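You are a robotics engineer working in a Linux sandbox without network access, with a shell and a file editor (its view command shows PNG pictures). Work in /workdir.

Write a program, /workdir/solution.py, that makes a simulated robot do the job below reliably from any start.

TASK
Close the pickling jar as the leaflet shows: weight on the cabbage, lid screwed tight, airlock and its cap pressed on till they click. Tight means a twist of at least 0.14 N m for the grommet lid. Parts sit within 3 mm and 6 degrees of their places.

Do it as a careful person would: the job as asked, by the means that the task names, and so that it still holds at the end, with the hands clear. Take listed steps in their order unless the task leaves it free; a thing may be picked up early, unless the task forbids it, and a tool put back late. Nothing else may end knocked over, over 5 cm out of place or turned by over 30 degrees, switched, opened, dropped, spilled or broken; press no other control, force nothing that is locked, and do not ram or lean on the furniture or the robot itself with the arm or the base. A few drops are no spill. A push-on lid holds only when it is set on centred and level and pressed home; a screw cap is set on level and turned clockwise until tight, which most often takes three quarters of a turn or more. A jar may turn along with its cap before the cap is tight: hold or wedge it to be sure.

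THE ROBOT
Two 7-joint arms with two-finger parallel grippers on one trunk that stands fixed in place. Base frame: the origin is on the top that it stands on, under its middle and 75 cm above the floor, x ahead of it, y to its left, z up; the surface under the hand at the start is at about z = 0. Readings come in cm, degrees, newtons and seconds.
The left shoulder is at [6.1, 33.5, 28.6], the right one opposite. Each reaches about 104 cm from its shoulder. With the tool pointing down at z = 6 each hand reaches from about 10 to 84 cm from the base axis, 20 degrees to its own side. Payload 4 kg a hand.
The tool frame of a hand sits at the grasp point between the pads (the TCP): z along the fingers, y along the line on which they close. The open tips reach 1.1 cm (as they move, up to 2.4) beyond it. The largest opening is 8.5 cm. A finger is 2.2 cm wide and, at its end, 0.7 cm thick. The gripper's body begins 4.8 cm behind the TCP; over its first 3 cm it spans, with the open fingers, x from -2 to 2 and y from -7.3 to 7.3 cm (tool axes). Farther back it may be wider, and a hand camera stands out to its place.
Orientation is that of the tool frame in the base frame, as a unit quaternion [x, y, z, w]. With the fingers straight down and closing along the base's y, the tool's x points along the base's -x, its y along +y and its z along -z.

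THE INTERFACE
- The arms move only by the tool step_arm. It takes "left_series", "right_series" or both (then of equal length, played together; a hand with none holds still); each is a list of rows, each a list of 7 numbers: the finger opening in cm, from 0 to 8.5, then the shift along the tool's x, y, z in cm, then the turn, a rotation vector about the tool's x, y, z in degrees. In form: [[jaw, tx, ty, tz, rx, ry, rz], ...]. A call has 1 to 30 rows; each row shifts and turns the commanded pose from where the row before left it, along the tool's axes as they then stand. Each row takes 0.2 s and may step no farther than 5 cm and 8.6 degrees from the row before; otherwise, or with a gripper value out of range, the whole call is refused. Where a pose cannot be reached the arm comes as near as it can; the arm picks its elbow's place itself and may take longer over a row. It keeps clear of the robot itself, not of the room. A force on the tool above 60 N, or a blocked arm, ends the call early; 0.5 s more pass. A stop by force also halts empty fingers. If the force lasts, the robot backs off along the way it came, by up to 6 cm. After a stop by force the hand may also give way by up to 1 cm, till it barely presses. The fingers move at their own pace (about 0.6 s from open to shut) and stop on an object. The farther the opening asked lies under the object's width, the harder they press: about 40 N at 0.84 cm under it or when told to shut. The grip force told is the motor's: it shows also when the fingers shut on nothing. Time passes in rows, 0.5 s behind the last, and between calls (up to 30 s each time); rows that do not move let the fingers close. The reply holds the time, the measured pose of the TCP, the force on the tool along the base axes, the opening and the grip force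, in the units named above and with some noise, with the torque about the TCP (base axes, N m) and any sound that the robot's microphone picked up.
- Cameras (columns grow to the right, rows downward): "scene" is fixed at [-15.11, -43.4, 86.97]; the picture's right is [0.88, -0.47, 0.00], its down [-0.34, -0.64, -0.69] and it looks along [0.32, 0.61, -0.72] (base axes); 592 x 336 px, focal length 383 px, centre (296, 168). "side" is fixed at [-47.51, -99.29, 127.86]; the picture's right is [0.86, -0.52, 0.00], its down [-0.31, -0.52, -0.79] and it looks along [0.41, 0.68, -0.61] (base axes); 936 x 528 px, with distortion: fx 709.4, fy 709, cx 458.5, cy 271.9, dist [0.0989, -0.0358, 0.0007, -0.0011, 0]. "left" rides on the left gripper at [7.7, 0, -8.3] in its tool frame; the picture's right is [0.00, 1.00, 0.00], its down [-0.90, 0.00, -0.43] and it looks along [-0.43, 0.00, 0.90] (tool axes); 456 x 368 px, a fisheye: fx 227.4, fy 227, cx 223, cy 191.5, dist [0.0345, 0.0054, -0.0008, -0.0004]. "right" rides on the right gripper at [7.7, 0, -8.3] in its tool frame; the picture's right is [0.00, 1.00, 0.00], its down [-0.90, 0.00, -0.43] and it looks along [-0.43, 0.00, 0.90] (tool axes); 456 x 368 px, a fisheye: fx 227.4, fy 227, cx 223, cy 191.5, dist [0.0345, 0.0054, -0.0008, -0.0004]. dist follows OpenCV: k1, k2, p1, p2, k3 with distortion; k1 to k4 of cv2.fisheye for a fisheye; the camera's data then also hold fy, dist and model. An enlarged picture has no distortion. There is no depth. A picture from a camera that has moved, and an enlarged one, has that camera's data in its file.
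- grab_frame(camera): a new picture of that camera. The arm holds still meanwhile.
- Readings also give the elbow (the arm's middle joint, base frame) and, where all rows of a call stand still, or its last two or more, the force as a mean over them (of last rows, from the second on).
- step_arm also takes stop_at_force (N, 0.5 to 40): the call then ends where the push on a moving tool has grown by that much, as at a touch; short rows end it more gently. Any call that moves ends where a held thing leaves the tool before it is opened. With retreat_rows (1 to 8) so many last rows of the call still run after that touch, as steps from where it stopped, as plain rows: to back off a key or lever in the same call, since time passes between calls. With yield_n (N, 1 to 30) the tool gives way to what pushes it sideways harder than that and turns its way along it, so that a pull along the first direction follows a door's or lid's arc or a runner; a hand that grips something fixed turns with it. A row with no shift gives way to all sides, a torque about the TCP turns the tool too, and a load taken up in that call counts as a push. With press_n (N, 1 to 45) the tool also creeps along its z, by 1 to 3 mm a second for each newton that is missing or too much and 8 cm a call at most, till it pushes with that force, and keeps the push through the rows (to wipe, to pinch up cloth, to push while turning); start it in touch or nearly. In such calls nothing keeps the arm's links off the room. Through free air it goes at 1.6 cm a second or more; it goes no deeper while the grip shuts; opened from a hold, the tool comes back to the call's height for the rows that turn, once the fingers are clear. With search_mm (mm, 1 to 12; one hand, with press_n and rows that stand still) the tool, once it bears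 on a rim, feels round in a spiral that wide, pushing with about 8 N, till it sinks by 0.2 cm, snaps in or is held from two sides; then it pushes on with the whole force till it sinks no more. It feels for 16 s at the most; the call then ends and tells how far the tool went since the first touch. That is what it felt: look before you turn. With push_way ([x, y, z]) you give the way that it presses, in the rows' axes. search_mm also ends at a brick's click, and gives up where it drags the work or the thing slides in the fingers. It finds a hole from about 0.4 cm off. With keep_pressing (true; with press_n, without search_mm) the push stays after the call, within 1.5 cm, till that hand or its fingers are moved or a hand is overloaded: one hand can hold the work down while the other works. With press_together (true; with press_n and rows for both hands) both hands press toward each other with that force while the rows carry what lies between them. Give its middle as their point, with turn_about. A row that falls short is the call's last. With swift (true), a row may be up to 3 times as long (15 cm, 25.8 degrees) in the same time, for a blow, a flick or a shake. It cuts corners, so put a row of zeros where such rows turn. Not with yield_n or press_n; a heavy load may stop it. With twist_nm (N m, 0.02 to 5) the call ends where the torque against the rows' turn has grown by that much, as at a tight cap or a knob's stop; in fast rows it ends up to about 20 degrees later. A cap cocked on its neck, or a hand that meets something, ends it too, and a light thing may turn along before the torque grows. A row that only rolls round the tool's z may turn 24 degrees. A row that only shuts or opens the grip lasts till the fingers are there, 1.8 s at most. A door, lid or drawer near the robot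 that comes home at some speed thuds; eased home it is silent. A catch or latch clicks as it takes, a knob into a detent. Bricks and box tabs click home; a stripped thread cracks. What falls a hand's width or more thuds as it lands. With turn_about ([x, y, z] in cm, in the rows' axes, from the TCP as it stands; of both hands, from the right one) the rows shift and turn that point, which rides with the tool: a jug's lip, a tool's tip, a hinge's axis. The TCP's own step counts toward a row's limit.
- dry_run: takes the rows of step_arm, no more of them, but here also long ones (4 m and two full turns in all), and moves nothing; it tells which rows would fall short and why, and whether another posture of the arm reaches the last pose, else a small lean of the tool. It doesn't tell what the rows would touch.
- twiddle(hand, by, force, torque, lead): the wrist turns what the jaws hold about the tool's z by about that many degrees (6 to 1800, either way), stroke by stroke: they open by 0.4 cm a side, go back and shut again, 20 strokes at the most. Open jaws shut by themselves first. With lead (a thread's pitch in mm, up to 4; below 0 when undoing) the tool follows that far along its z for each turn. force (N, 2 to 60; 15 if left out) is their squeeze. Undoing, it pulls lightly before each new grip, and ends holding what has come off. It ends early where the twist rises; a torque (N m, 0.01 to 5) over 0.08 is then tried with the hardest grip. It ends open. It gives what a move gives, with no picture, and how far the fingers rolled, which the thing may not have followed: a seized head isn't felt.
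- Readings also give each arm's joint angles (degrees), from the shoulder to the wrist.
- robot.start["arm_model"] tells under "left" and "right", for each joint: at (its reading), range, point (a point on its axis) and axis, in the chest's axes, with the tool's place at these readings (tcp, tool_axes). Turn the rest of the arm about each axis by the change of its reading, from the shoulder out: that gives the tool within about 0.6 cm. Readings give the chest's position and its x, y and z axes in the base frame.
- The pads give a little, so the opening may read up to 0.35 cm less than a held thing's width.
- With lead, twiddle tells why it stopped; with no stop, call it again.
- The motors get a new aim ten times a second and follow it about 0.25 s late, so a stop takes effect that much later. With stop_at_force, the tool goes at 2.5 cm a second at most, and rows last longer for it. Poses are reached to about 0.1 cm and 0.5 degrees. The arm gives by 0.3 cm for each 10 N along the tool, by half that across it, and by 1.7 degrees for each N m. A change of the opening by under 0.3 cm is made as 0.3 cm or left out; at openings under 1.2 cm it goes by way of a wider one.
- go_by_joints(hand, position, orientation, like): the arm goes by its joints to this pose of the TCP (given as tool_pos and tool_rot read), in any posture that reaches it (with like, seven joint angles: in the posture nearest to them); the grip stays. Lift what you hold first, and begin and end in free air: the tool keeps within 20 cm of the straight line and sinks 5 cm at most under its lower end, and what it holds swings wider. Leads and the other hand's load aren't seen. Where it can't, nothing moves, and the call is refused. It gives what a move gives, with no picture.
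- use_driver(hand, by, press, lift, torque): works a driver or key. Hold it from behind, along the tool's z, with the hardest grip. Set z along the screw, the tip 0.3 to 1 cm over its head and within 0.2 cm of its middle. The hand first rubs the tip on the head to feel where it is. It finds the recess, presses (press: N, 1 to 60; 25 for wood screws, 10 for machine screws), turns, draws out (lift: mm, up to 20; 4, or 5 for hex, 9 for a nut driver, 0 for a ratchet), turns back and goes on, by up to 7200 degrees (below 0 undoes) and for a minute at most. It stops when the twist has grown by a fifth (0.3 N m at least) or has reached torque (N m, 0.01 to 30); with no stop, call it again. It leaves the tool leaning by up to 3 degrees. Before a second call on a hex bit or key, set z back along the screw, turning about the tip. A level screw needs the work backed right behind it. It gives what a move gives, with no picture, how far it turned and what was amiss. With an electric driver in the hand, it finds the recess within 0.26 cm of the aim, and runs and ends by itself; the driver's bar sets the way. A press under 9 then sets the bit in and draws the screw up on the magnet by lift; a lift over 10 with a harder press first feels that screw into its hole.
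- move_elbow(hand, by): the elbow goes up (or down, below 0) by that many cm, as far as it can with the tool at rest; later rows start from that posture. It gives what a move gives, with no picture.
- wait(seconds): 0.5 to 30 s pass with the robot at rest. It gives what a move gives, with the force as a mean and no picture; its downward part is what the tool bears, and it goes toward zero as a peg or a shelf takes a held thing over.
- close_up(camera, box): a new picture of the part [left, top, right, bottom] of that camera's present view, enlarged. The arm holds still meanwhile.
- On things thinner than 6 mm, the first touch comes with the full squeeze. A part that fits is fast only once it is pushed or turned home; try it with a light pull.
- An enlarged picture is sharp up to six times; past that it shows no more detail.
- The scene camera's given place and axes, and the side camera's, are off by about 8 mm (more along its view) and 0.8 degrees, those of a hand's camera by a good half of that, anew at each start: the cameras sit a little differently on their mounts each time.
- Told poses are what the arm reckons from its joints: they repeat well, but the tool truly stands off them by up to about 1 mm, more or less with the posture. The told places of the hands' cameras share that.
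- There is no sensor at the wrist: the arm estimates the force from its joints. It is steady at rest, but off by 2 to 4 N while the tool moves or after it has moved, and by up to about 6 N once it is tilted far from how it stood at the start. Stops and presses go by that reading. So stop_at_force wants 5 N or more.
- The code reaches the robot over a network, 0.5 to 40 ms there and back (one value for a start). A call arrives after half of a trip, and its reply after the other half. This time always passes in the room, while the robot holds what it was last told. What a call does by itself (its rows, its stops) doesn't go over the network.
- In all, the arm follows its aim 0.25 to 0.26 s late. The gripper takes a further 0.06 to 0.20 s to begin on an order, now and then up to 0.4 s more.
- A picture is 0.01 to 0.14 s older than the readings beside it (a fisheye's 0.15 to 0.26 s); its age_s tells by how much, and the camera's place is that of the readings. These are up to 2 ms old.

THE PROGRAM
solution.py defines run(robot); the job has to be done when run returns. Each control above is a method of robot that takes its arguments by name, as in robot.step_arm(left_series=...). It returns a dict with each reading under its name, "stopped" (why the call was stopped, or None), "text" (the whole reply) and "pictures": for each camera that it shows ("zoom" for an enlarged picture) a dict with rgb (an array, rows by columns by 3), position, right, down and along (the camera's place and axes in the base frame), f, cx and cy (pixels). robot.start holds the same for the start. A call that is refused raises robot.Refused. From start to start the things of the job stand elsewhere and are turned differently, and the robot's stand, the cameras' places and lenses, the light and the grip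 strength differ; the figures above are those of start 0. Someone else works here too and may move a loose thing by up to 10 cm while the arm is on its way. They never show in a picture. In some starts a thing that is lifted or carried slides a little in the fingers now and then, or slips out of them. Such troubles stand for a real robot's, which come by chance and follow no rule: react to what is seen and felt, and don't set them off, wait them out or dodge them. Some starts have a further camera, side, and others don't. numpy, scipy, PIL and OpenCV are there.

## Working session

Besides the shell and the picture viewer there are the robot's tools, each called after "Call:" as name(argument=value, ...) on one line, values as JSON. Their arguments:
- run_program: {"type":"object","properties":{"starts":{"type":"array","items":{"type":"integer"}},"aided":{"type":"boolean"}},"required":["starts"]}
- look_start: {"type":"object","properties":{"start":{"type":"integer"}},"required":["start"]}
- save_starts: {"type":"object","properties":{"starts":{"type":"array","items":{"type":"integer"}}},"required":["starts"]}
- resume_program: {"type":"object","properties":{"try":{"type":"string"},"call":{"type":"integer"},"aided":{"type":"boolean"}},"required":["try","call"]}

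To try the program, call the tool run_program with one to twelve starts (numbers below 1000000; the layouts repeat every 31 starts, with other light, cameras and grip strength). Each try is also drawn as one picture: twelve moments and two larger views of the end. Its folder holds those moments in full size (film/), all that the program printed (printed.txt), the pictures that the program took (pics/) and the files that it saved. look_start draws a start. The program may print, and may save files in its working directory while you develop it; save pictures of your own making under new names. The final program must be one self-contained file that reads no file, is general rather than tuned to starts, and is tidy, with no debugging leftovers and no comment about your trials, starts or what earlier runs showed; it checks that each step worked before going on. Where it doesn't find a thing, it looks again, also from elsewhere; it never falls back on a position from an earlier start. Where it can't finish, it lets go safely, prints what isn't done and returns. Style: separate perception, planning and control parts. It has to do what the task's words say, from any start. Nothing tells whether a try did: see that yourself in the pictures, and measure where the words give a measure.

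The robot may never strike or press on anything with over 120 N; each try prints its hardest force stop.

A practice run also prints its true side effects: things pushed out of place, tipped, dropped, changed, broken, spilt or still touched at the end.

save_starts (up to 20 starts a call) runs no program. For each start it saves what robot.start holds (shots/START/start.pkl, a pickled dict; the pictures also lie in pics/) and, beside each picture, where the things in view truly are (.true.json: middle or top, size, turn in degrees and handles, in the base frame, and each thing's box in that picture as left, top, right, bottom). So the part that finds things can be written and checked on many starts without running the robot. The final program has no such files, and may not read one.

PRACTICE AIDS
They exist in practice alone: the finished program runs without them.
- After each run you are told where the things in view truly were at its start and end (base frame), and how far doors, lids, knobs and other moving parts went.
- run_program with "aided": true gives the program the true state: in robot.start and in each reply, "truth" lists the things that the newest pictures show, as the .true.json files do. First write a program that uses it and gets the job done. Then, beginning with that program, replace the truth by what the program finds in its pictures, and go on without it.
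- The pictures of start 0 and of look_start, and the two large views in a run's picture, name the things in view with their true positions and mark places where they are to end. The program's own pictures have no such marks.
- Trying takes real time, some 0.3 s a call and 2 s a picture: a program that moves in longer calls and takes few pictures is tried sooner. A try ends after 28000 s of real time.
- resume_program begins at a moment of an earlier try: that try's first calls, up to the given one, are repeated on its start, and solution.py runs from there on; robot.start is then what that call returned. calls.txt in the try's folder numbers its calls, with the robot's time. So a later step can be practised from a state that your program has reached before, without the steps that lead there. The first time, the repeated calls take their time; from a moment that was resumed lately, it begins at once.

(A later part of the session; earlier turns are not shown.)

```bash
cd /workdir; grep -v "move err" runs/052_start106/log.txt | awk '/STEP airlock/{p=1} /STEP float/{p=0} p' | grep -v "swing with load\|REFUSED" | cut -c1-180; grep -B8 -A12 "TROUBLE the lid is no" runs/052_start96/log.txt | grep -v "fit see" | cut -c1-180
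```

```text
 363.8  448 #220 STEP airlock cup
 363.8  453 #220  pickups airlock cup deliveries 5s [('right', 3.5, 55, 0, 4.7), ('right', 3.5, 65, 0, 5.4), ('right', 3.5, 73, 0, 5.7)]
 376.4  463 #227    fit see airlock cup q0.89 s0.70 [15.86 22.41  2.82] t89.8 err [ 0.06 -0.    0.04] true tilt 91 r [54, 45, -3, 77, -36, 70, -62]
 382.2  468 #230     step 13 {'stop_at_force': 6.0} [22.09, 19.92, 3.84] F [-2.6, -5.4, 4.1] T -0.34 w 5.52 
 384.0  470 #231   grip right airlock cup 3.36 [22.09 19.92  3.85]
 387.1  475 #235    fit held airlock cup q1.00 s0.87 [20.92 12.27  4.93] t89.9 err [ 0.12 -0.13  0.04] true tilt 91 r [43, 50, -2, 90, -35, 61, -42]
 396.0  490 #240    fit see lid q1.00 s0.81 [22.05 -2.81 13.3 ] t0.1 err [ 0.05 -0.01  0.  ] true tilt 0 offjar [0. 0.] r [-13, 36, -25, 118, -28, 69, 147]
 399.9  497 #244    fit held airlock cup q0.98 s0.93 [19.86 -0.97 19.74] t27.5 err [-0.88  0.74  0.44] true tilt 8 offjar [ 0.3 -0.2] r [-4, 29, -32, 112, -37, 71, 133]
 399.9  497 #244 TROUBLE the airlock cup has slid in the fingers
 406.4  506 #249    fit see lid q1.00 s0.83 [22.04 -2.82 13.31] t0.1 err [ 0.04 -0.02  0.01] true tilt 0 offjar [0. 0.] r [7, 30, -33, 96, -8, 74, 125]
 409.9  512 #253    fit held airlock cup q0.96 s0.92 [22.09 -2.76 18.85] t0.5 err [-1.15  0.43 -0.15] true tilt 19 offjar [ 1.2 -0.4] r [12, 21, -36, 102, -14, 72, 118]
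 409.9  513 #254    fit see lid q1.00 s1.00 [22.03 -2.81 13.32] t0.0 err [ 0.03 -0.01  0.02] true tilt 0 offjar [0. 0.] r [12, 21, -36, 102, -14, 72, 118]
 414.1  518 #256     step 25 {'stop_at_force': 6.0} [22.83, -3.2, 22.78] F [0.0, -4.9, 1.4] T -0.28 w 3.36 ['stopped in row 13 (right hand): the force on the tool changed by as muc
 415.3  521 #257     step 15 {'stop_at_force': 6.0} [22.89, -3.17, 22.69] F [0.9, -5.7, 3.0] T -0.24 w 3.36 ['stopped in row 4 (right hand): the force on the tool changed by as muc
 419.0  528 #258     step 3 {'press_n': 10, 'search_mm': 5} [23.16, -3.39, 21.55] F [0.0, -3.5, 2.6] T 0.02 w 3.36 ['the right tool went since the first touch: [0.17, -0.21, -0.77]
 420.8  531 #259     step 6 {'press_n': 12} [23.17, -3.38, 21.54] F [-1.2, -5.0, 13.2] T 0.0 w 3.36 
 422.5  534 #260     step 6 {'press_n': 18} [23.16, -3.37, 21.53] F [-1.9, -5.9, 18.7] T -0.01 w 3.36 
 424.2  536 #261     step 6 {'press_n': 24} [23.16, -3.35, 21.53] F [-2.4, -6.3, 23.6] T -0.02 w 3.36 
 424.2  536 #261   let go airlock cup off 0.20 [ 0.5  -0.28] tilt 1.2
 427.1  541 #262     step 12 {'press_n': 3} [23.18, -3.36, 21.55] F [0.2, -3.0, 2.9] T 0.04 w 3.36 
 430.9  546 #265     step 4 {} [22.79, -3.09, 35.71] F [-3.0, -3.2, 1.2] T -0.19 w 4.37 ['heard: thud']
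 440.3  553 #270    fit see lid q1.00 s0.84 [21.96 -2.78 13.31] t0.3 err [-0.03 -0.07  0.01] true tilt 0 offjar [0. 0.] r [57, 3, -6, 100, 0, 76, -18]
 440.3  554 #271    fit see airlock cup q0.36 s0.23 [21.59 -2.05 14.33] t0.2 err [ 0.7  16.64 15.83] true tilt 90 r [57, 3, -6, 100, 0, 76, -18]
 440.3  556 #272    fit see airlock cup q0.68 s0.58 [20.55 -5.03 14.41] t27.7 err [ 0.88 15.31 15.41] true tilt 90 r [57, 3, -6, 100, 0, 76, -18]
 440.3  556 #272 TROUBLE the airlock cup does not sit in its place
 451.6  566 #278    fit see airlock cup q0.35 s0.29 [ 41.83 -13.38   2.85] t89.9 err [20.91  0.92 -0.05] true tilt 90 r [52, 10, -3, 75, 0, 95, 125]
 451.6  568 #279    fit see airlock cup q1.00 s0.86 [ 20.   -23.21   2.87] t90.3 err [ 0.02 -0.21 -0.05] true tilt 90 r [52, 10, -3, 75, 0, 95, 125]
 451.6  569 #280    fit see float bell q1.00 s0.76 [11.24 -4.45  0.99] t88.7 err [-0.05 -0.25  0.05] true tilt 90 r [52, 10, -3, 75, 0, 95, 125]
 451.6  570 #281    fit see vent cap q1.00 s0.84 [12.43  5.05  1.1 ] t0.0 err [-0.07 -0.15 -0.  ] true tilt 0 r [52, 10, -3, 75, 0, 95, 125]
 451.6  573 #281  pickups airlock cup deliveries 3s [('left', 3.5, -81, 0, 8.4), ('left', 3.5, -81, 0, 9.1), ('left', 3.5, -90, 0, 9.3)]
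 486.1  596 #288    fit see lid q1.00 s0.81 [22.38 -3.08 13.38] t0.1 err [ 0.38 -0.37  0.08] true tilt 0 offjar [0. 0.] l [60, 16, -5, 96, 1, 68, 136]
 493.7  602 #294    fit see lid q1.00 s0.84 [22.41 -2.68 13.54] t0.1 err [0.42 0.02 0.24] true tilt 0 offjar [0. 0.] l [80, 17, 0, 68, 18, 104, 63]
 502.8  609 #299    fit see lid q1.00 s0.84 [21.56 -2.31 13.4 ] t0.1 err [-0.43  0.39  0.1 ] true tilt 0 offjar [0. 0.] l [68, 12, 0, 101, 0, 67, -47]
 511.0  616 #305    fit see lid q1.00 s0.84 [21.57 -3.12 13.31] t0.2 err [-0.42 -0.43  0.01] true tilt 0 offjar [0. 0.] l [66, 30, 3, 64, 10, 96, -132]
 518.4  623 #311    fit see lid q1.00 s0.81 [21.59 -2.62 13.69] t0.2 err [-0.41  0.07  0.39] true tilt 0 offjar [0. 0.] l [40, 20, -3, 94, -31, 83, -58]
 518.4  623 #311   calib [ 0.16 -0.58 -0.08 -0.15  0.13  0.16] [0.02 0.03 0.01 0.01 0.01]
 530.4  633 #319    fit see airlock cup q0.99 s0.88 [ 20.   -22.92   2.96] t91.4 err [ 0.03  0.08 -0.05] true tilt 90 l [68, 36, -4, 96, -4, 41, 35]
 535.7  636 #322     step 13 {'stop_at_force': 6.0} [21.33, -17.08, 4.06] F [1.2, -1.3, -0.1] T 0.07 w 5.52 
 537.5  639 #323   grip left airlock cup 3.39 [ 21.33 -17.11   4.08]
 541.3  644 #328    fit held airlock cup q1.00 s0.88 [ 23.67 -18.62   8.93] t91.6 err [0.06 0.08 0.01] true tilt 90 l [60, 34, -5, 103, -7, 35, 44]
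 541.3  645 #328   viewpoint lid 0.0s None
 548.0  654 #332    fit see lid q1.00 s0.80 [22.01 -2.73 13.31] t0.1 err [ 0.01 -0.03  0.01] true tilt 0 offjar [0. 0.] l [53, 30, -30, 76, 15, 78, 142]
 564.8  677 #341    fit held airlock cup q0.99 s0.80 [22.04 -2.77 18.82] t0.1 err [0.05 0.03 0.12] true tilt 1 offjar [ 0.  -0.1] l [14, 41, 0, 129, -73, 84, -10]
 564.8  678 #342    fit see lid q0.85 s0.66 [22.03 -2.61 13.34] t0.3 err [0.04 0.09 0.04] true tilt 0 offjar [0. 0.] l [14, 41, 0, 129, -73, 84, -10]
 567.8  682 #344     step 25 {'stop_at_force': 6.0} [22.71, -1.6, 22.62] F [-1.4, -3.1, -1.3] T 0.11 w 3.39 ['stopped in row 7 (left hand): the force on the tool changed by as much
 569.0  684 #345     step 22 {'stop_at_force': 6.0} [22.71, -1.58, 22.57] F [-1.1, -2.4, 0.4] T 0.12 w 3.39 ['stopped in row 3 (left hand): the force on the tool changed by as much
 587.9  716 #346     step 3 {'press_n': 10, 'search_mm': 3} [22.66, -1.66, 20.38] F [-0.2, 0.9, 6.4] T 0.23 w 3.39 ['the left tool went since the first touch: [-0.04, -0.08, -0.01]
 589.6  719 #347     step 6 {'press_n': 12} [22.65, -1.65, 20.37] F [1.7, 2.6, 12.1] T 0.13 w 3.39 
 591.3  721 #348     step 6 {'press_n': 18} [22.67, -1.66, 20.36] F [2.0, 3.9, 17.7] T -0.04 w 3.39 
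 593.0  724 #349     step 6 {'press_n': 24} [22.66, -1.65, 20.33] F [2.7, 4.9, 24.3] T 0.05 w 3.39 
 593.0  724 #349   let go airlock cup off 0.18 [-0.01 -0.06] tilt 0.6
 596.0  729 #350     step 12 {'press_n': 3} [22.65, -1.71, 20.38] F [-2.4, 2.5, 4.2] T 0.37 w 3.39 
 607.0  739 #358    fit see lid q1.00 s0.81 [21.93 -2.77 13.31] t0.3 err [-0.07  0.03  0.01] true tilt 0 offjar [0. 0.] l [62, 10, -4, 93, 1, 77, 25]
 607.0  740 #359    fit see airlock cup q0.92 s0.83 [21.94 -2.73 14.33] t0.1 err [-0.05  0.06 -0.07] true tilt 0 offjar [0. 0.] l [62, 10, -4, 93, 1, 77, 25]
 607.0  740 #359   checked airlock cup [0.02 0.02 0.  ]
 607.0  740 #359 PRESS_HOME
 607.0  740 #359  from_above 0s [('right', 0, 0, -0.4), ('right', 0, 0, -0.2), ('right', 0, 0, 0.2)]
 626.6  753 #367    fit see lid q1.00 s0.92 [21.96 -2.84 13.31] t0.1 err [-0.04 -0.04  0.01] true tilt 0 offjar [0. 0.] r [67, 12, -2, 103, 0, 66, -129]
 633.7  759 #370     step 22 {'stop_at_force': 6.0} [22.01, -2.76, 25.59] F [-0.9, -0.7, 3.0] T 0.07 w 2.69 ['stopped in row 22 (right hand): the force on the tool changed by as mu
 635.0  761 #371     step 3 {'stop_at_force': 6.0} [21.96, -2.81, 25.59] F [-1.3, -0.7, 0.9] T 0.18 w 2.69 ['stopped in row 3 (right hand): the force on the tool changed by as much
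 636.7  764 #372     step 6 {'press_n': 20} [22.0, -2.73, 25.56] F [-2.8, -3.7, 19.4] T 0.21 w 2.72 
 638.4  767 #373     step 6 {'press_n': 30} [22.0, -2.75, 25.41] F [-3.8, -4.9, 30.3] T 0.16 w 2.77 ['heard: snap']
 641.6  772 #374     step 12 {'press_n': 3} [21.97, -2.8, 25.45] F [-1.6, 0.1, 3.8] T 0.15 w 2.69 
 647.1  777 #381    fit see lid q1.00 s0.83 [21.96 -2.84 13.31] t0.3 err [-0.03 -0.04  0.01] true tilt 0 offjar [0. 0.] r [61, 5, -3, 98, 0, 77, -109]
 647.1  778 #382    fit see airlock cup q1.00 s0.96 [21.95 -2.82 14.32] t0.1 err [-0.05 -0.02  0.02] true tilt 0 offjar [0. 0.] r [61, 5, -3, 98, 0, 77, -109]
 647.1  778 #382   checked airlock cup [-0.01  0.01  0.  ]
 183.9  213 #116  pickups lid deliveries 1s [('right', 4.5, 0, 0, 0.8), ('right', 4.5, 0, 0, 0.8), ('right', 4.5, 0, 0, 0.8)]
 198.9  225 #126     step 12 {'stop_at_force': 6.0} [27.8, 15.46, 5.24] F [-0.7, -1.6, 1.1] T 0.06 w 6.46 
 200.2  227 #127   grip right lid 4.54 [27.83 15.44  5.35]
 201.0  228 #128     move err [-0.02  0.02 -0.01]
 201.8  229 #129     move err [-0.02  0.03 -0.01]
 202.9  231 #131    fit held lid q0.99 s0.81 [26.17 13.06  3.02] t1.2 err [ 0.08 -0.01  0.02] true tilt 0 r [65, 42, -2, 93, 2, 46, 12]
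 205.6  235 #133     step 16 {} [24.53, 9.2, 22.64] F [0.7, -0.3, 0.5] T -0.08 w 3.49 ['heard: thud', 'stopped in row 8 (right hand): the held thing left the tool; the commanded po
 205.6  235 #133 TROUBLE the lid is no longer in the fingers
 214.8  251 #142  pickups lid deliveries 1s [('right', 4.5, 0, 0, 0.4), ('right', 4.5, 0, 0, 0.7), ('right', 4.5, 0, 0, 0.7)]
 233.8  264 #151     step 13 {'stop_at_force': 6.0} [26.24, 13.04, 5.32] F [-1.7, -0.4, 0.8] T 0.2 w 6.46 
 235.2  266 #152   grip right lid 4.61 [26.24 13.05  5.35]
 235.9  267 #153     move err [ 0.01 -0.04 -0.02]
 236.4  271 #154     step 2 {} [26.32, 13.04, 7.91] F [-0.8, 0.2, 1.4] T 0.05 w 3.49 ['stopped in row 1 (right hand): the held thing left the tool; the commanded pose is now the']
 236.4  271 #154 TROUBLE the lid is no longer in the fingers
 248.3  288 #164  pickups lid deliveries 0s [('right', 4.5, 0, 0, -0.9), ('right', 4.5, 0, 0, -0.8), ('right', 4.5, -5, 0, -0.3)]
 265.8  301 #173     step 13 {'stop_at_force': 6.0} [26.39, 12.95, 5.27] F [-0.1, 0.0, 0.8] T 0.37 w 6.46 
 266.9  303 #174   grip right lid 4.54 [26.39 12.93  5.34]
 267.7  304 #175     move err [ 0.03 -0.01 -0.06]
 268.6  305 #176     move err [-0.   -0.02  0.04]
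 269.7  307 #178    fit held lid q1.00 s0.81 [26.36 12.95  7.09] t0.2 err [ 0.07 -0.05 -0.01] true tilt 0 r [64, 38, -2, 91, 2, 51, 33]
 273.9  313 #181     move err [-0.01  0.04  0.1 ]
```

```bash
cd /workdir && ls && wc -l src/* && cat build.sh && ls runs | tail -20
```

```text
build.sh
cal.pkl
cam.py
dview.py
e1.py
e2.py
e3.py
ed.py
grid.py
kin.py
lg.sh
lib.py
mont.py
ov.py
p1.py
p2.py
p3.py
p4.py
pics
places.pkl
runs
shots
showlog.py
sm.sh
solution.py
solution_dev020.py
src
src_020
src_023
src_033
src_035
src_052
src_pinch
st0.py
start0
t1.py
t10.py
t11.py
t12.py
t13.py
t14.py
t15.py
t16.py
t17.py
t18.py
t19.py
t2.py
t20.py
t21.py
t22.py
t3.py
t4.py
t5.py
t6.py
t7.py
t8.py
t9.py
truth.py
v
xbase.py
   131 src/a_geo.py
   186 src/b_parts.py
   468 src/c_see.py
   518 src/d_plan.py
    37 src/dev_data.py
    10 src/dev_drop.py
    73 src/dev_log.py
    19 src/dev_res.py
    26 src/dev_x1.py
    16 src/dev_x2.py
    15 src/dev_x3.py
    14 src/dev_x4.py
    12 src/dev_x5.py
   197 src/e_ctl.py
   578 src/f_job.py
  2300 total
#!/bin/sh
cd /workdir; cat src/a_geo.py src/b_parts.py src/c_see.py src/d_plan.py src/e_ctl.py src/f_job.py > solution.py
for x in "$@"; do cat src/dev_$x.py >> solution.py; done
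python3 -c "import ast;ast.parse(open('/workdir/solution.py').read())"
050_start93
051_start81
052_start100
052_start101
052_start102
052_start103
052_start104
052_start106
052_start110
052_start95
052_start96
052_start97
052_start98
052_start99
053_start110
054_start110
055_start110
057_start110
058_start110
059_start110
```

```bash
cd /workdir && cat src/f_job*
```

```text
# ======================================================================================
# The job
# ======================================================================================

ATTEMPTS = 12
AWKWARD = 8.5           # from this cost on, a part is first moved into the open
CALIBRATION_VIEWS = ((-135, 0, 20), (-45, -20, 34), (45, 0, 20), (135, 15, 30), (90, -35, 20), (0, -15, 24), (-90, 10, 26))
LOOKOUTS = ((3, 0), (3, 20), (3, -20), (-3, 32), (-3, -32), (12, 10), (12, -10), (-9, 12), (-9, -12))   # over the board
LID_PRESS = 20          # keeps the jar from turning along with its lid
OFF_CENTRE = (0.18, 0.22, 0.25)     # how far a loose part may lie beside the middle, at each look
TIGHT = 0.3             # the twist that counts as tight, with room for the error of the reading


class Job:
    """The leaflet's steps, each of them checked and tried again where it fails."""

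    def __init__(self, robot):
        self.robot = robot
        self.bench = Bench()
        self.places = self.bench.places
        self.planner = Planner(self.bench)
        self.right, self.left = (Hand(robot, side, self.planner) for side in ("right", "left"))
        self.hands = {hand.arm: hand for hand in (self.right, self.left)}
        self.arms = [(self.right.arm, 0.0), (self.left.arm, 1.5)]
        self.seated = set()     # parts that stand in their places on the jar
        self.clicked = set()
        self.witness = None     # the hand that last saw where the lid stands on the jar

    # ---- looking ----

    def other(self, hand):
        return self.left if hand is self.right else self.right

    def claim(self, hand):
        """Give a hand the room over the bench."""
        self.other(hand).park()

    def hover(self, hand, x, y):
        """An overview from high above a spot."""
        self.claim(hand)
        hand.rise(TRAVEL_HEIGHT + 4)
        if not (hand.go_high((x, y, 42)) or hand.go_home() and hand.go_high((x, y, 42))):
            raise Trouble("the hand cannot get above the bench")
        return hand.eye.overview()

    def find_board(self):
        found = []
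        for y in (-17, -45, 10, -31, -3):
            view = self.hover(self.right, 29, y)
            found.append((*find_board(view), view))
            if found[-1][0] > 0.85:
                break
        score, self.bench.board, view = max(found, key=lambda entry: entry[0])
        if score < 0.55:
            raise Trouble("the board is not to be seen")
        return view

    def forget(self, part):
        self.places.pop(part, None)
        self.seated.discard(part)
        self.clicked.discard(part)

    def note(self, part, fit):
        """Take a measurement in, and judge by it whether the part is seated."""
        if part is not JAR and JAR in self.places and part.sits(fit.place, self.places[JAR]):
            self.seated.add(part)
        else:
            self.forget(part)
        self.places[part] = fit.place

    def survey(self, parts, spots=LOOKOUTS):
        """Look for parts on the bench from one spot after the other; returns those that were not found."""
        for part in parts:
            self.forget(part)
        for across, along in spots:
            if parts:
                x, y, _ = self.bench.board.outer((across, along, 0))
                view = self.hover(self.right, x, min(y, 12))
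                for part in parts:
                    fit = self.right.eye.search(view, part)
                    if fit:
                        self.note(part, fit)
                parts = [part for part in parts if part not in self.places]
        return parts

    def find_all(self, parts, spots=LOOKOUTS):
        missing = self.survey(parts, spots)
        if missing:
            raise Trouble("not to be seen: " + ", ".join(part.name for part in missing))

    def find_on_jar(self, part):
        """Look for a part on the jar; True if the views from two sides agree on it."""
        fits, seat = [], self.places[JAR].raised(part.seat)
        self.places[part] = seat
        try:
            for azimuths in ((45, 90, 135), (225, 270, 315)):
                self.inspect(self.right, part, azimuths)
                fits.append(self.right.eye.on_jar(part, seat))
        finally:
            self.forget(part)
        if all(fit.shows(part) for fit in fits) and norm(fits[0].place.foot - fits[1].place.foot) < 0.8:
            self.note(part, max(fits, key=lambda fit: fit.score))
        return part in self.places

    def approach(self, hand, part, choices, distance=22.0):
        """Bring the camera to where it sees a part well; False if there is no such place."""
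        route = self.planner.viewpoint(hand.arm, part, choices, hand.width, hand.load, distance)
        return route is not None and hand.enter(route)

    def inspect(self, hand, part, azimuths=range(0, 360, 45)):
        """Look at a part from any handy side."""
        self.claim(hand)
        choices = [(abs(tilt) / 15, tool_axes(azimuth, tilt)) for azimuth in azimuths for tilt in (0, -20, 20)]
        if not (self.approach(hand, part, choices) or self.approach(hand, part, choices, 32.0)):
            raise Trouble(f"there is no view of the {part.name}")

    def sight(self, hand, part):
        """Measure a part anew from where the hand is; if it is gone, look round for it."""
        old = self.places[part]
        if part is LID and part in self.seated:
            return self.sight_lid(hand)
        if old.foot[2] > self.places[JAR].at(WEIGHT.seat / 2)[2]:
            fit = hand.eye.on_jar(part, old)
        else:
            fit = hand.eye.resting(part, part.middle(old), 1.5)
            fit = fit if fit.shows(part) else hand.eye.search(hand.eye.overview(), part)
        if not (fit and fit.shows(part)):
            self.forget(part)
            raise Trouble(f"the {part.name} is not where it was")
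        self.note(part, fit)
        if part is JAR:
            self.shift_jar(fit.place.foot)

    def measure_jar(self, hand):
        self.inspect(hand, JAR)
        self.sight(hand, JAR)

    def sight_lid(self, hand):
        """Measure where the jar stands by the lid on it."""
        fit = hand.eye.near(LID, self.places[LID], 0.05)
        if not fit.shows(LID):
            fit = hand.eye.near(LID, self.places[LID], 0.05, reach=11.0)
        if not fit.shows(LID):
            raise Trouble("the lid on the jar is not to be seen")
        self.witness = hand
        self.shift_jar(fit.place.foot)

    def confirm_jar(self, hand):
        """See, past a load that hangs over it, that the jar is still there."""
        expected = self.places[self.landmark]
        fit = hand.eye.near(self.landmark, expected, 0.05, reach=0.5)
        if fit.view and (fit.quality < 0.4 or norm(fit.place.foot - expected.foot) > 0.5):
            raise Trouble("the jar is not where it was seen")
        if fit.sure and self.landmark is LID:
            self.shift_jar(fit.place.foot)

    @property
    def landmark(self):
        """The part that shows best where the jar stands."""
        return LID if LID in self.seated else JAR

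    def shift_jar(self, spot):
        for part in (JAR, *self.seated):
            self.places[part] = Place(np.array([*spot[:2], self.places[part].foot[2]]), UP)

    def sight_load(self, hand):
        """Measure the part in the fingers; returns how far it has shifted."""
        load, fit = hand.load, hand.eye.held()
        if not fit.sure:
            return 0.0
        hand.load = replace(load, place=fit.place.seen_from(hand.pose))
        return norm(hand.load.place.foot - load.place.foot)

    def calibrate(self, hand):
        """Learn how a hand's camera sits, from views of the lid from several sides."""
        mount, sightings, misses = hand.eye.mount, [], np.ones(1)
        place = self.places[LID]
        height, slack = LID.middle(place)[2], 0.2
        if place.tilt < 3 and LID not in self.seated:
            height, slack = self.bench.floor(place.foot) + LID.height / 2, 0.02
        facing = np.degrees(np.arctan2(*(hand.arm.shoulder - place.foot)[1::-1]))
        for azimuth, tilt, distance in CALIBRATION_VIEWS:
            choices = [(abs(a) / 40 + abs(b) / 15, tool_axes(facing + azimuth + a, tilt + b))
                       for a in (0, 30, -30, 60, -60) for b in (0, 15, -15)]
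            if self.approach(hand, LID, choices, distance):
                fit = hand.eye.near(LID, place, 3, 0.7 if place.tilt < 3 else 5)
                if not fit.shows(LID):
                    break
                sightings.append((fit.view.told, fit.view.camera.inner(LID.middle(fit.place))))
                if len(sightings) >= 5:
                    misses = mount.calibrate(sightings, height, slack)
                    if misses.max() < 0.06:
                        break
        mount.known = misses.max() < 0.4
        if not mount.known:
            mount.error = np.zeros(6)
            self.sight(hand, LID)
            raise Trouble(f"the views of the {hand.side} camera do not agree")

    def ready(self, hand):
        self.claim(hand)
        if not hand.eye.mount.known:
            self.calibrate(hand)

    def prepare(self):
        """Find the board and the parts, and measure them with a camera whose seat is known."""
        view = self.find_board()
        self.find_all(PARTS)
        self.ready(self.right)
        self.bench.board = find_board(view)[1]
        self.find_all(PARTS)
        self.measure_jar(self.right)

    # ---- taking and bringing ----

    def come_by(self, route, part):
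        """Go to the first pose of a route, with a last look at a part on the way; False if the arm cannot."""
        hand, old = self.hands[route.arm], self.places[part]
        choices = [(0, route.poses[0].axes)]
        viewing = self.planner.viewpoint(hand.arm, part, choices, hand.width, hand.load, 19.0, route.poses)
        on_the_way = viewing is not None and hand.enter(viewing)
        if not on_the_way:
            if hand.load and hand.tries == 1 and hand is self.witness:   # no detour with a load for a second look
                return hand.enter(route)
            self.inspect(hand, part)
        self.sight(hand, part)
        new = self.places[part]
        shift = norm(part.middle(new) - part.middle(old))
        if shift > (0.6 if part is self.landmark else 0.3) or angle(new.axis, old.axis) > (4 if new.tilt < 150 else 10):
            if part is JAR:
                self.measure_jar(hand)
            raise Trouble(f"the {part.name} is not quite where it was seen")
        if part is JAR:     # the earlier view, from above, was the sharper one
            self.shift_jar(old.foot)
        if on_the_way:
            hand.move(*viewing.poses[1:3])
        return on_the_way or hand.enter(route)

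    def reached(self, ways):
        """Come near a part with the fingers open, by one way after the other that the arm can follow.

        Gives the hand, the grasp and the pose at which to close the fingers.
        """
        for grasp, route in ways:
            hand, part = self.hands[route.arm], grasp.part
            self.ready(hand)
            hand.rise()
            hand.set_jaw(grasp.opening)
            old = self.places[part]
            if self.come_by(route, self.landmark if part in self.seated else part):
                new, middle = self.places[part], part.middle(old)
                start, pose = (pose.turned(align(old.axis, new.axis), middle).shifted(part.middle(new) - middle)
                               for pose in route.poses[:2])
                hand.move(start)
                hand.way_out = start
                yield hand, grasp, pose

    def take(self, ways):
        """Pick a part up; returns the hand, or None if the arms can follow none of the ways."""
        for hand, grasp, pose in self.reached(ways):
            if hand.feel(pose, 0.5):
                raise Trouble(f"the fingers met something on the way to the {grasp.part.name}")
            hand.grip(grasp)
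            del self.places[grasp.part]
            hand.carry_in()
            return hand
        return None

    def hand_over(self, giver):
        """Pass a lid that lay upside down to the other hand, which takes it by the knob; returns that hand."""
        taker, grasp = self.other(giver), Grasp(LID, LID.holds[0], 0)
        taker.set_jaw(OPEN)
        give, take = (next((route for route in self.planner.meetings(hand.arm, load, 4, hand is giver) if hand.enter(route)), None)
                      for hand, load in ((giver, giver.load), (taker, grasp.load())))
        if give is None or take is None:
            raise Trouble("the hands cannot meet")
        giver.move(*give.poses[1:])
        taker.move(take.poses[1])
        giver.way_out, taker.way_out = give.poses[1], take.poses[1]
        taker.feel(take.poses[2], 0.5)
        taker.grip(grasp)
        giver.release(1.5)
        for hand, route in ((giver, give), (taker, take)):
            hand.back_out()
            hand.move(route.poses[0])
        giver.park()
        return taker

    def put_down(self, hand):
        """Set the held part on a free spot of the board."""
        part = hand.load.part
        if part is LID and hand.load.place.axis[2] > 0:
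            hand = self.hand_over(hand)
        route = next((route for route in self.planner.set_downs(hand.arm, hand.load, 3) if hand.enter(route)), None)
        if route is None:
            raise Trouble(f"there is no room to put the {part.name} down")
        hand.way_out, pose = route.poses
        hand.feel(pose.shifted(-0.3 * UP), 0.15)
        self.places[part] = hand.load_place
        hand.release(1.5)
        self.inspect(hand, part)
        self.sight(hand, part)

    def rake(self, part):
        """Draw a part out of a tight corner with a fingertip."""
        for opening, route in self.planner.rakes(self.arms, part):
            hand = self.hands[route.arm]
            self.ready(hand)
            hand.rise()
            hand.set_jaw(opening)
            if self.come_by(route, part):
                hand.way_out, start, end, _ = route.poses
                if not hand.feel(start, 0.5):
                    hand.feel(end, 0.4)
                    shift = hand.pose.origin - start.origin
                    hand.way_out = hand.way_out.shifted(shift)
                    self.places[part] = Place(self.places[part].foot + shift, self.places[part].axis)
                hand.back_out()
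                return True
        return False

    def fetch(self, part):
        """The hand that holds a part so that it can be brought to the jar."""
        for hand in self.hands.values():
            if hand.load and hand.load.part is part and hand.tries < 2 and self.planner.deliveries(hand.arm, hand.load):
                return hand
            if hand.load:
                self.put_down(hand)
        for count in range(4):
            direct = self.planner.to_the_jar(self.arms, part)
            if count == 0 and direct and direct[0][1].cost > AWKWARD:
                hand = self.take(self.planner.into_the_open(self.arms, part))
                if hand:
                    self.put_down(hand)
                    continue
            hand = self.take(direct)
            if hand and self.sight_load(hand) < 0.7:
                return hand
            hand = hand or self.take(self.planner.into_the_open(self.arms, part))
            if hand:
                self.put_down(hand)
                continue
            raked = self.rake(part)
            self.inspect(self.right, part)
            self.sight(self.right, part)
            if not raked:
                break
        raise Trouble(f"the {part.name} is out of the fingers' reach")

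    def bring(self, hand):
        """Carry the held part over the jar and line it up; returns the tool's pose at the end of its way down."""
        part = hand.load.part
        hand.tries += 1
        for route in self.planner.deliveries(hand.arm, hand.load, 3):
            hover, end = (hand.load.place.carried_by(pose).foot[2] - self.places[JAR].foot[2] for pose in route.poses)
            if not self.come_by(route, self.landmark):
                continue
            for _ in range(3):
                hand.move(hand.load.pose_near(self.places[JAR].raised(hover), route.poses[0]))
                shift = self.sight_load(hand)
                if shift > 1.0:
                    raise Trouble(f"the {part.name} has slid in the fingers")
                if shift < 0.3:
                    break
            self.confirm_jar(hand)
            hand.way_out = hand.load.pose_near(self.places[JAR].raised(hover), route.poses[0])
            hand.move(hand.way_out.shifted(-1.5 * UP))
            return hand.way_out.shifted((end - hover) * UP)
        raise Trouble(f"the arm cannot bring the {part.name} to the jar")

    def standing_off(self, hand):
        """How far the held part is above its seat."""
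        return hand.load_place.foot[2] - self.places[JAR].at(hand.load.part.seat)[2]

    def let_go(self, hand, above=0.0, clearance=1.0):
        part = hand.load.part
        self.seated.add(part)
        self.places[part] = self.places[JAR].raised(part.seat + above)
        hand.release(clearance)
        hand.back_out()

    def set_on(self, part, highest):
        """Lower a part until it bears on the jar no higher than this above its seat; returns the hand."""
        hand = self.fetch(part)
        pose = self.bring(hand)
        hand.clicked = False
        met = hand.feel(pose.shifted(-0.7 * UP), 0.15)
        if self.standing_off(hand) > highest:
            hand.press(10, hand.still(3), search_mm=1 + 2 * hand.tries)
        if not met or self.standing_off(hand) > highest:
            raise Trouble(f"the {part.name} did not come to sit in its place")
        return hand

    def check(self, hand, part):
        """See that a part sits where it should; if it does not, it counts as loose again."""
        self.inspect(hand, part)
        if part is not LID:
            self.sight(hand, self.landmark)
        fit = hand.eye.on_jar(part, self.places[part])
        if fit.shows(part):
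            self.note(part, fit)
        else:
            self.forget(part)
        if part not in self.seated:
            raise Trouble(f"the {part.name} does not sit in its place")
        if part is LID:
            self.witness = hand
            self.shift_jar(fit.place.foot)

    # ---- the steps ----

    def off_centre(self, part):
        return (part.middle(self.places[part]) - self.places[JAR].foot) * [1, 1, 0]

    def centre(self, part):
        """Take a part by its knob, lift it a little and set it down in the middle; returns the hand."""
        offset = self.off_centre(part)
        self.shift_jar(self.places[JAR].foot)
        for hand, grasp, pose in self.reached(self.planner.regrips(self.arms, part, offset)):
            along = unit(np.cross(pose.axes[:, 1], UP))
            half = along * (offset @ along) / 2     # across that line, the closing fingers centre it
            hand.move(hand.way_out.shifted(half))
            if part is BELL:    # the fingers come down on the cup's rim, and close until they fit into it
                hand.feel(pose.shifted(half - 0.3 * UP), 0.15)
                pose = pose.shifted((hand.pose.origin[2] - 0.35 - pose.origin[2]) * UP)
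                hand.set_jaw(grasp.span + 0.5)
            hand.feel(pose.shifted(half), 0.2)
            hand.grip(grasp)
            for shift in (0.3 * UP + half, 0.3 * UP - half, 0.05 * UP - half):
                hand.feel(pose.shifted(shift), 0.2)
            self.let_go(hand, clearance=0.6)
            return hand
        raise Trouble(f"no hand can reach the {part.name} in its place")

    def lay_in(self, part):
        """Lower a part to its seat, or as near as the fingers can go, let it go and see that it lies in the middle."""
        hand = self.right
        if part not in self.seated:
            hand = self.fetch(part)
            pose = self.bring(hand)
            if hand.feel(pose, 0.3) and hand.pose.origin[2] > pose.origin[2] + 0.6:
                raise Trouble(f"the {part.name} caught on the way in")
            self.let_go(hand)
        for allowed in OFF_CENTRE:
            self.check(hand, part)
            if norm(self.off_centre(part)) < allowed:
                return
            hand = self.centre(part)
        raise Trouble(f"the {part.name} does not stay in the middle")

    def stroke(self, hand, grasp, start):
        """One clockwise turn of the lid; returns the twist that the lid bore at its end."""
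        lid = self.places[LID]
        if hand.feel(start, 0.3):
            raise Trouble("the fingers met something on the way to the lid")
        hand.way_out = None
        hand.grip(grasp)
        hand.press(LID_PRESS, hand.still(5))
        if not hand.twist(lid.foot, grasp.sweep - 6, LID_PRESS, twist_nm=0.45):
            hand.twist(lid.foot, 6, LID_PRESS)
        held = hand.reading("torque")[2]
        turned = angle(hand.pose.axes[:, 1], start.axes[:, 1])
        self.places[LID] = lid.raised(max(-THREAD_PITCH * turned / 360, self.places[JAR].at(LID.seat)[2] - lid.foot[2]))
        hand.release(grasp.opening - grasp.hold.width)
        twist = held - hand.reading("torque")[2]
        if twist < TIGHT:
            start = start.shifted(0.5 * UP)
            hand.move(*(start.turned(turn(-left * UP), lid.foot) for left in np.linspace(turned, 0, 1 + int(np.ceil(turned / 8)))))
        return twist

    def tighten_lid(self):
        for hand, grasp, pose in self.reached(self.planner.from_above(self.arms, LID, LID.holds[0], (150, 90, 45))):
            for _ in range(0, 1000, grasp.sweep):
                if self.stroke(hand, grasp, grasp.load().pose_near(self.places[LID], pose)) >= TIGHT:
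                    hand.move(hand.pose.shifted(3.5 * UP))
                    self.places[LID] = self.places[JAR].raised(LID.seat)
                    return self.check(hand, LID)
            raise Trouble("the lid does not get tight")
        raise Trouble("no hand can turn the lid")

    def screw_on(self):
        hand = self.right
        if LID not in self.seated:
            hand = self.set_on(LID, THREAD_RISE + 0.3)
            self.let_go(hand, THREAD_RISE)
        self.check(hand, LID)
        self.tighten_lid()

    def press_until_click(self, hand, forces):
        height = hand.pose.origin[2]
        for force in forces:
            if not hand.clicked and hand.pose.origin[2] > height - 0.6:
                hand.press(force, hand.still(6))
        return hand.clicked

    def press_home(self, part):
        """Press on a part from above with the fingertips, which bear more than a grip does."""
        for hand, _, pose in self.reached(self.planner.from_above(self.arms, part, part.crown)):
            hand.clicked = False
            if hand.feel(pose.shifted(-0.8 * UP), 0.2) and self.press_until_click(hand, (20, 30, 38, 45, 45)):
                self.clicked.add(part)
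                return self.check(hand, part)
            break
        raise Trouble(f"the {part.name} does not click")

    def click_on(self, part):
        """Set a part on and press it home, harder and harder until it clicks."""
        hand = self.right
        if part not in self.seated:
            hand = self.set_on(part, 0.5)
            if self.press_until_click(hand, (12, 18, 24)):
                self.clicked.add(part)
            self.let_go(hand)
        self.check(hand, part)
        if part not in self.clicked:
            self.press_home(part)

    def withdraw(self):
        """Take the hands up and away from the jar."""
        for hand in self.hands.values():
            if hand.load and hand.load.part in self.seated:
                hand.release(1.0)
            if not hand.parked:
                hand.rise()

    def recover(self):
        """Get the hands clear, and look for what has gone missing."""
        self.withdraw()
        held = [hand.load.part for hand in self.hands.values() if hand.load]
        missing = [part for part in PARTS if part not in self.places and part not in held]
        if missing and self.right.eye.mount.known:
            loose = {part: place for part, place in self.places.items() if part not in (JAR, *self.seated)}
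            lost = self.survey([part for part in PARTS if part in missing or part in loose], LOOKOUTS[:1])
            self.places.update((part, loose[part]) for part in lost if part in loose)
            lost = [part for part in lost if part in missing]
            self.find_all([part for part in lost if JAR in lost or not self.find_on_jar(part)], LOOKOUTS[1:])
            if CAP in missing and CAP not in self.seated and BELL in self.seated:   # it may have hit the bell
                self.lay_in(BELL)

    def attempt(self, step, recover):
        """Try a step until it works, in other ways as the failures add up; False if it never does."""
        for count in range(ATTEMPTS):
            self.planner.variety = max(0, count - 1) * 1.5
            try:
                if count:
                    recover()
                step()
                return True
            except (Trouble, self.robot.Refused) as trouble:
                print(f"Trouble: {trouble}")
        return False

    def leave(self):
        """Put down what is still held, and take the hands away."""
        self.withdraw()
        for hand in self.hands.values():
            if hand.load:
                self.put_down(hand)
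                hand.rise()

    def do(self):
        steps = [("find the parts", self.prepare),
                 ("put the weight on the cabbage", partial(self.lay_in, WEIGHT)),
                 ("screw the lid on tight", self.screw_on),
                 ("press the airlock cup on", partial(self.click_on, CUP)),
                 ("put the float bell in", partial(self.lay_in, BELL)),
                 ("press the vent cap on", partial(self.click_on, CAP))]
        try:
            while steps and self.attempt(steps[0][1], self.recover):
                steps.pop(0)
        finally:
            self.attempt(self.leave, self.withdraw)
            print("Not done: " + "; ".join(name for name, _ in steps) if steps else "The jar is closed.")


def run(robot):
    Job(robot).do()
```

```bash
cd /workdir && cat src/e_ctl.py && grep -n "def held" -A45 src/c_see.py && grep -n "class Fit" -A30 src/c_see.py
```

```text
# ======================================================================================
# Control
# ======================================================================================

class Trouble(Exception):
    """A step did not go as it should."""


class Hand:
    """Moves one arm and its gripper, and reads what they feel."""

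    def __init__(self, robot, side, planner):
        self.robot, self.side, self.planner = robot, side, planner
        self.arm = Arm(robot.start, side)
        self.eye = Eye(robot, self, planner.bench)
        self.reply = robot.start
        self.jaw = OPEN
        self.load = None
        self.tries = 0          # how often the load has been brought to the jar in this grip
        self.settled = True
        self.parked = False
        self.pushing = False
        self.clicked = False
        self.way_out = None

    def reading(self, name):
        return np.array(self.reply[f"{self.side}_{name}"], float)

    @property
    def pose(self):
        return Pose(self.reading("tool_pos"), Rotation.from_quat(self.reading("tool_rot")).as_matrix())

    @property
    def width(self):
        return float(self.reading("gripper_width"))

    @property
    def load_place(self):
        return self.load.place.carried_by(self.pose)

    def call(self, control, **arguments):
        """Use one of the robot's controls, and note what was heard and whether the load is still there."""
        self.reply, self.settled = control(**arguments), False
        self.arm.joints = self.reading("joint angles")
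        sounds = " ".join(line for line in self.reply["text"].splitlines() if line.startswith("heard"))
        self.clicked |= "snap" in sounds or "click" in sounds
        if self.load and self.width < self.load.width - 0.45:
            part, self.load = self.load.part, None
            raise Trouble(f"the {part.name} is no longer in the fingers")
        return not self.reply["stopped"]

    def rest(self):
        """Let the arm settle, unless it has done so since it last moved."""
        if not self.settled:
            self.call(self.robot.wait, seconds=0.5)
            self.settled = True

    def run_rows(self, rows, **options):
        """Play rows; True if they ran to their end."""
        return all(self.call(self.robot.step_arm, **{f"{self.side}_series": rows[first:first + 30]}, **options)
                   for first in range(0, len(rows), 30))

    def rows(self, goals, length=4.0, degrees=8.0):
        rows, pose = [], self.pose
        for goal in goals:
            for step in pose.steps_to(goal, length, degrees):
                shift, roll = pose.inner(step.origin), turn_vector(pose.axes.T @ step.axes)
                rows.append([self.jaw, *map(float, shift), *map(float, roll)])
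                pose = step
        return rows

    def still(self, count):
        return [[self.jaw, 0, 0, 0, 0, 0, 0]] * count

    def can_follow(self, goals):
        answer = self.robot.dry_run(**{f"{self.side}_series": self.rows(goals, 100.0, 30.0)[:30]})
        return not answer.get(f"{self.side} hand would fall short")

    def move(self, *goals, length=3.0):
        """Go through poses in free air."""
        if not self.run_rows(self.rows(goals, length)) or norm(self.pose.origin - goals[-1].origin) > 0.6:
            self.rest()
            raise Trouble(f"the {self.side} hand did not get where it was sent")

    def feel(self, goal, length, force=6.0):
        """Go slowly toward a pose; True if something was met on the way."""
        for _ in range(4):
            before = self.pose.origin
            if self.run_rows(self.rows([goal], length), stop_at_force=force):
                return norm(self.pose.origin - goal.origin) > 0.5
            if norm(self.pose.origin - before) < 0.15:
                break
        return True

    def set_jaw(self, width):
        if abs(width - self.jaw) > 0.01:
            self.jaw = float(width)
            self.run_rows(self.still(2))

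    def grip(self, grasp):
        """Close on a part; the opening tells whether it is there."""
        load = grasp.load()
        self.set_jaw(max(load.width - 1.0, 0))
        if not load.width - 0.4 < self.width < grasp.span + 0.4:
            self.release(2.0)
            raise Trouble(f"the fingers did not close on the {load.part.name}")
        self.load, self.tries = load, 0

    def press(self, force, rows, **options):
        """Push straight down with a force while the rows play."""
        self.pushing = True
        return self.run_rows(rows, press_n=force, push_way=(-UP @ self.pose.axes).tolist(), **options)

    def ease(self):
        """Take the push off, so that the hand does not sink when it lets go."""
        if self.pushing:
            self.press(3, self.still(12))
            self.pushing = False

    def release(self, clearance):
        self.ease()
        width, self.load = self.width, None
        self.set_jaw(min(width + clearance, OPEN))

    def twist(self, pivot, degrees, force, **options):
        """Turn clockwise about the upright through a point while pressing down; True if it ran to its end."""
        turns = np.linspace(0, -degrees, 1 + int(np.ceil(degrees / 5)))[1:]
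        rows = self.rows([self.pose.turned(turn(step * UP), pivot) for step in turns])
        return self.press(force, rows + self.still(2 if degrees < 10 else 0), **options)

    def back_out(self):
        """Take any push off, and go back the way the hand came in."""
        self.ease()
        way_out, self.way_out = self.way_out, None
        if way_out:
            self.run_rows(self.rows([way_out], 1.5))

    def rise(self, height=TRAVEL_HEIGHT):
        self.back_out()
        for _ in range(2):
            missing = height - lowest_point(self.pose, self.width, self.load)
            if missing < 0.7 or self.run_rows(self.rows(self.arm.climb(self.pose, missing))):
                break

    def carry_in(self):
        """Lift a load just clear, and keep it low while it leaves the rim of the board."""
        for lifted in (self.pose.steps_to(self.way_out, 2.5, 8.0)[0], self.way_out):
            self.move(lifted)
            goal = self.planner.way_in(self.arm, self.pose, self.width, self.load)
            if goal:
                self.way_out = None
                return self.move(goal)

    def can_swing(self, joints):
        return self.planner.swing_is_clear(self.arm, joints, self.width, self.load)

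    def swing(self, joints, splits=2):
        """Go by the joints to a posture in free air, in shorter legs if the robot refuses a long one."""
        self.parked = False
        pose, halfway = self.arm.forward(joints)[0], (self.arm.joints + joints) / 2
        try:
            return self.call(self.robot.go_by_joints, hand=self.side, position=pose.origin.tolist(),
                             orientation=Rotation.from_matrix(pose.axes).as_quat().tolist(), like=joints.tolist())
        except self.robot.Refused:
            return splits > 0 and self.can_swing(joints) and self.swing(halfway, splits - 1) and self.swing(joints, splits - 1)

    def go_high(self, position):
        followed = self.arm.follow([Pose(np.array(position, float), tool_axes(0, 0))])
        return followed is not None and self.swing(followed[1][0])

    def go_home(self):
        return self.go_high((32, 0.7 * self.arm.shoulder[1], 45))

    def park(self):
        """Stand by, high up and to the arm's own side."""
        if not self.parked:
            spot = (22, 2 * self.arm.shoulder[1], 50)
            self.rise(TRAVEL_HEIGHT + 8)
            self.parked = self.go_high(spot) or (self.go_home() and self.go_high(spot))

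    def enter(self, route):
        """Travel to the first pose of a route; False if the arm cannot get there or cannot follow it.

        A load goes low and on straight lines where that is possible.
        """
        self.back_out()
        crossings = self.planner.crossings(route, self.pose, self.width, self.load) if self.load else []
        way = next((poses for poses in crossings if self.can_follow(poses + route.poses[1:])), None)
        if way is None:
            self.rise()
            way = route.lead
            arrived = self.can_swing(route.joints) and self.swing(route.joints) or self.go_home() and self.swing(route.joints)
            if not (arrived and self.can_follow(way + route.poses[1:])):
                return False
        self.move(*way)
        return True
450:    def held(self):
451-        """The part in the fingers, which may have slid or swung between the pads."""
452-        self.hand.rest()
453-        pose, load = self.hand.pose, self.hand.load
454-        place, axes = load.place.carried_by(pose), pose.axes[:, [0, 2, 1]]
455-        view = self.close_up(load.part.middle(place), load.part.extent + 1.5)
456-        fitter = self.fitter(view, load.part, True)
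457-        fit = fitter.refine(Guess(place, axes, (0.25, 0.25, 0.04), (1, 1, 3)))
458-        if norm(load.part.middle(fit.place) - load.part.middle(place)) < 0.3:   # no slide: the grip tells more
459-            fit = fitter.refine(Guess(place, axes, (0.07, 0.07, 0.04), (1, 1, 3)))
460-        if not fit.sure or fit.score < 0.8:
461-            pivot, guesses = pose.outer((0, 0, tip_reach(load.width) - 0.8)), []
462-            for swing in (0, 7, -7, 15, -15, 25, -25):
463-                rotation = turn(swing * pose.axes[:, 1])
464-                swung = Place(pivot + rotation @ (place.foot - pivot), rotation @ place.axis)
465-                guesses.append(Guess(swung, axes, (1, 1, 0.04), (2, 2, 10)))
466-            other = fitter.best(guesses, 1.5)
467-            fit = other if other.score > fit.score + 0.06 else fit
468-        return fit
173:class Fit:
174-    place: Place
175-    quality: float      # the share of the outline that the picture bears out
176-    score: float        # the same, with inner edges and the sharpness of the match counted in
177-    view: View          # None if the part was out of view
178-
179-    def shows(self, part):
180-        """Whether the match is good enough to take it for that part; glass has weak edges."""
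181-        return self.quality > (0.4 if part is JAR else 0.7)
182-
183-    @property
184-    def sure(self):
185-        return self.quality > 0.88
186-
187-
188:class Fitter:
189-    """Fits the outline of a part to one picture.
190-
191-    Against a cluttered background any change in brightness counts as an edge of a pale part.
192-    """
193-
194-    def __init__(self, view, part, covered, cluttered=False):
195-        self.view, self.part, self.cluttered = view, part, cluttered
196-        self.covered = lambda points: covered(points) | ~view.shows(points)
197-        self.eye = view.camera.origin
198-
199-    def steps(self, edges, offsets, span, shifts=np.zeros((1, 2))):
200-        """How clear the edge is at each point, at offsets along its normal or for shifts in pixels."""
201-        view, spots = self.view, edges.points[:, None] + offsets[:, None] * edges.normals[:, None]
202-        blur = 0.4 * span * view.pixels_per_cm(edges.points.mean(axis=0))
203-        inner, outer = (view.project(spots + sign * span * edges.normals[:, None]) + shifts for sign in (-1, 1))
204-        drops = np.zeros(inner.shape[:2])
205-        for tint in set(edges.tints):
206-            rows = edges.tints == tint
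207-            read = partial(view.read, blur=blur)
208-            within, without = inner[rows], outer[rows]
209-            if tint == "line":
210-                drops[rows] = np.minimum(read("shade", within), read("shade", without)) - read("shade", (within + without) / 2)
211-            elif tint != "shade":
212-                drops[rows] = read(tint, within) - read(tint, without)
213-            if tint == "shade" or (tint == "pale" and self.cluttered):
214-                drops[rows] = np.maximum(drops[rows], np.abs(read("shade", within) - read("shade", without)))
215-        return drops / CONTRAST
216-
217-    def slide(self, guess, reach):
218-        """The guess moved along its first two axes to where its outline fits best, with a score."""
```

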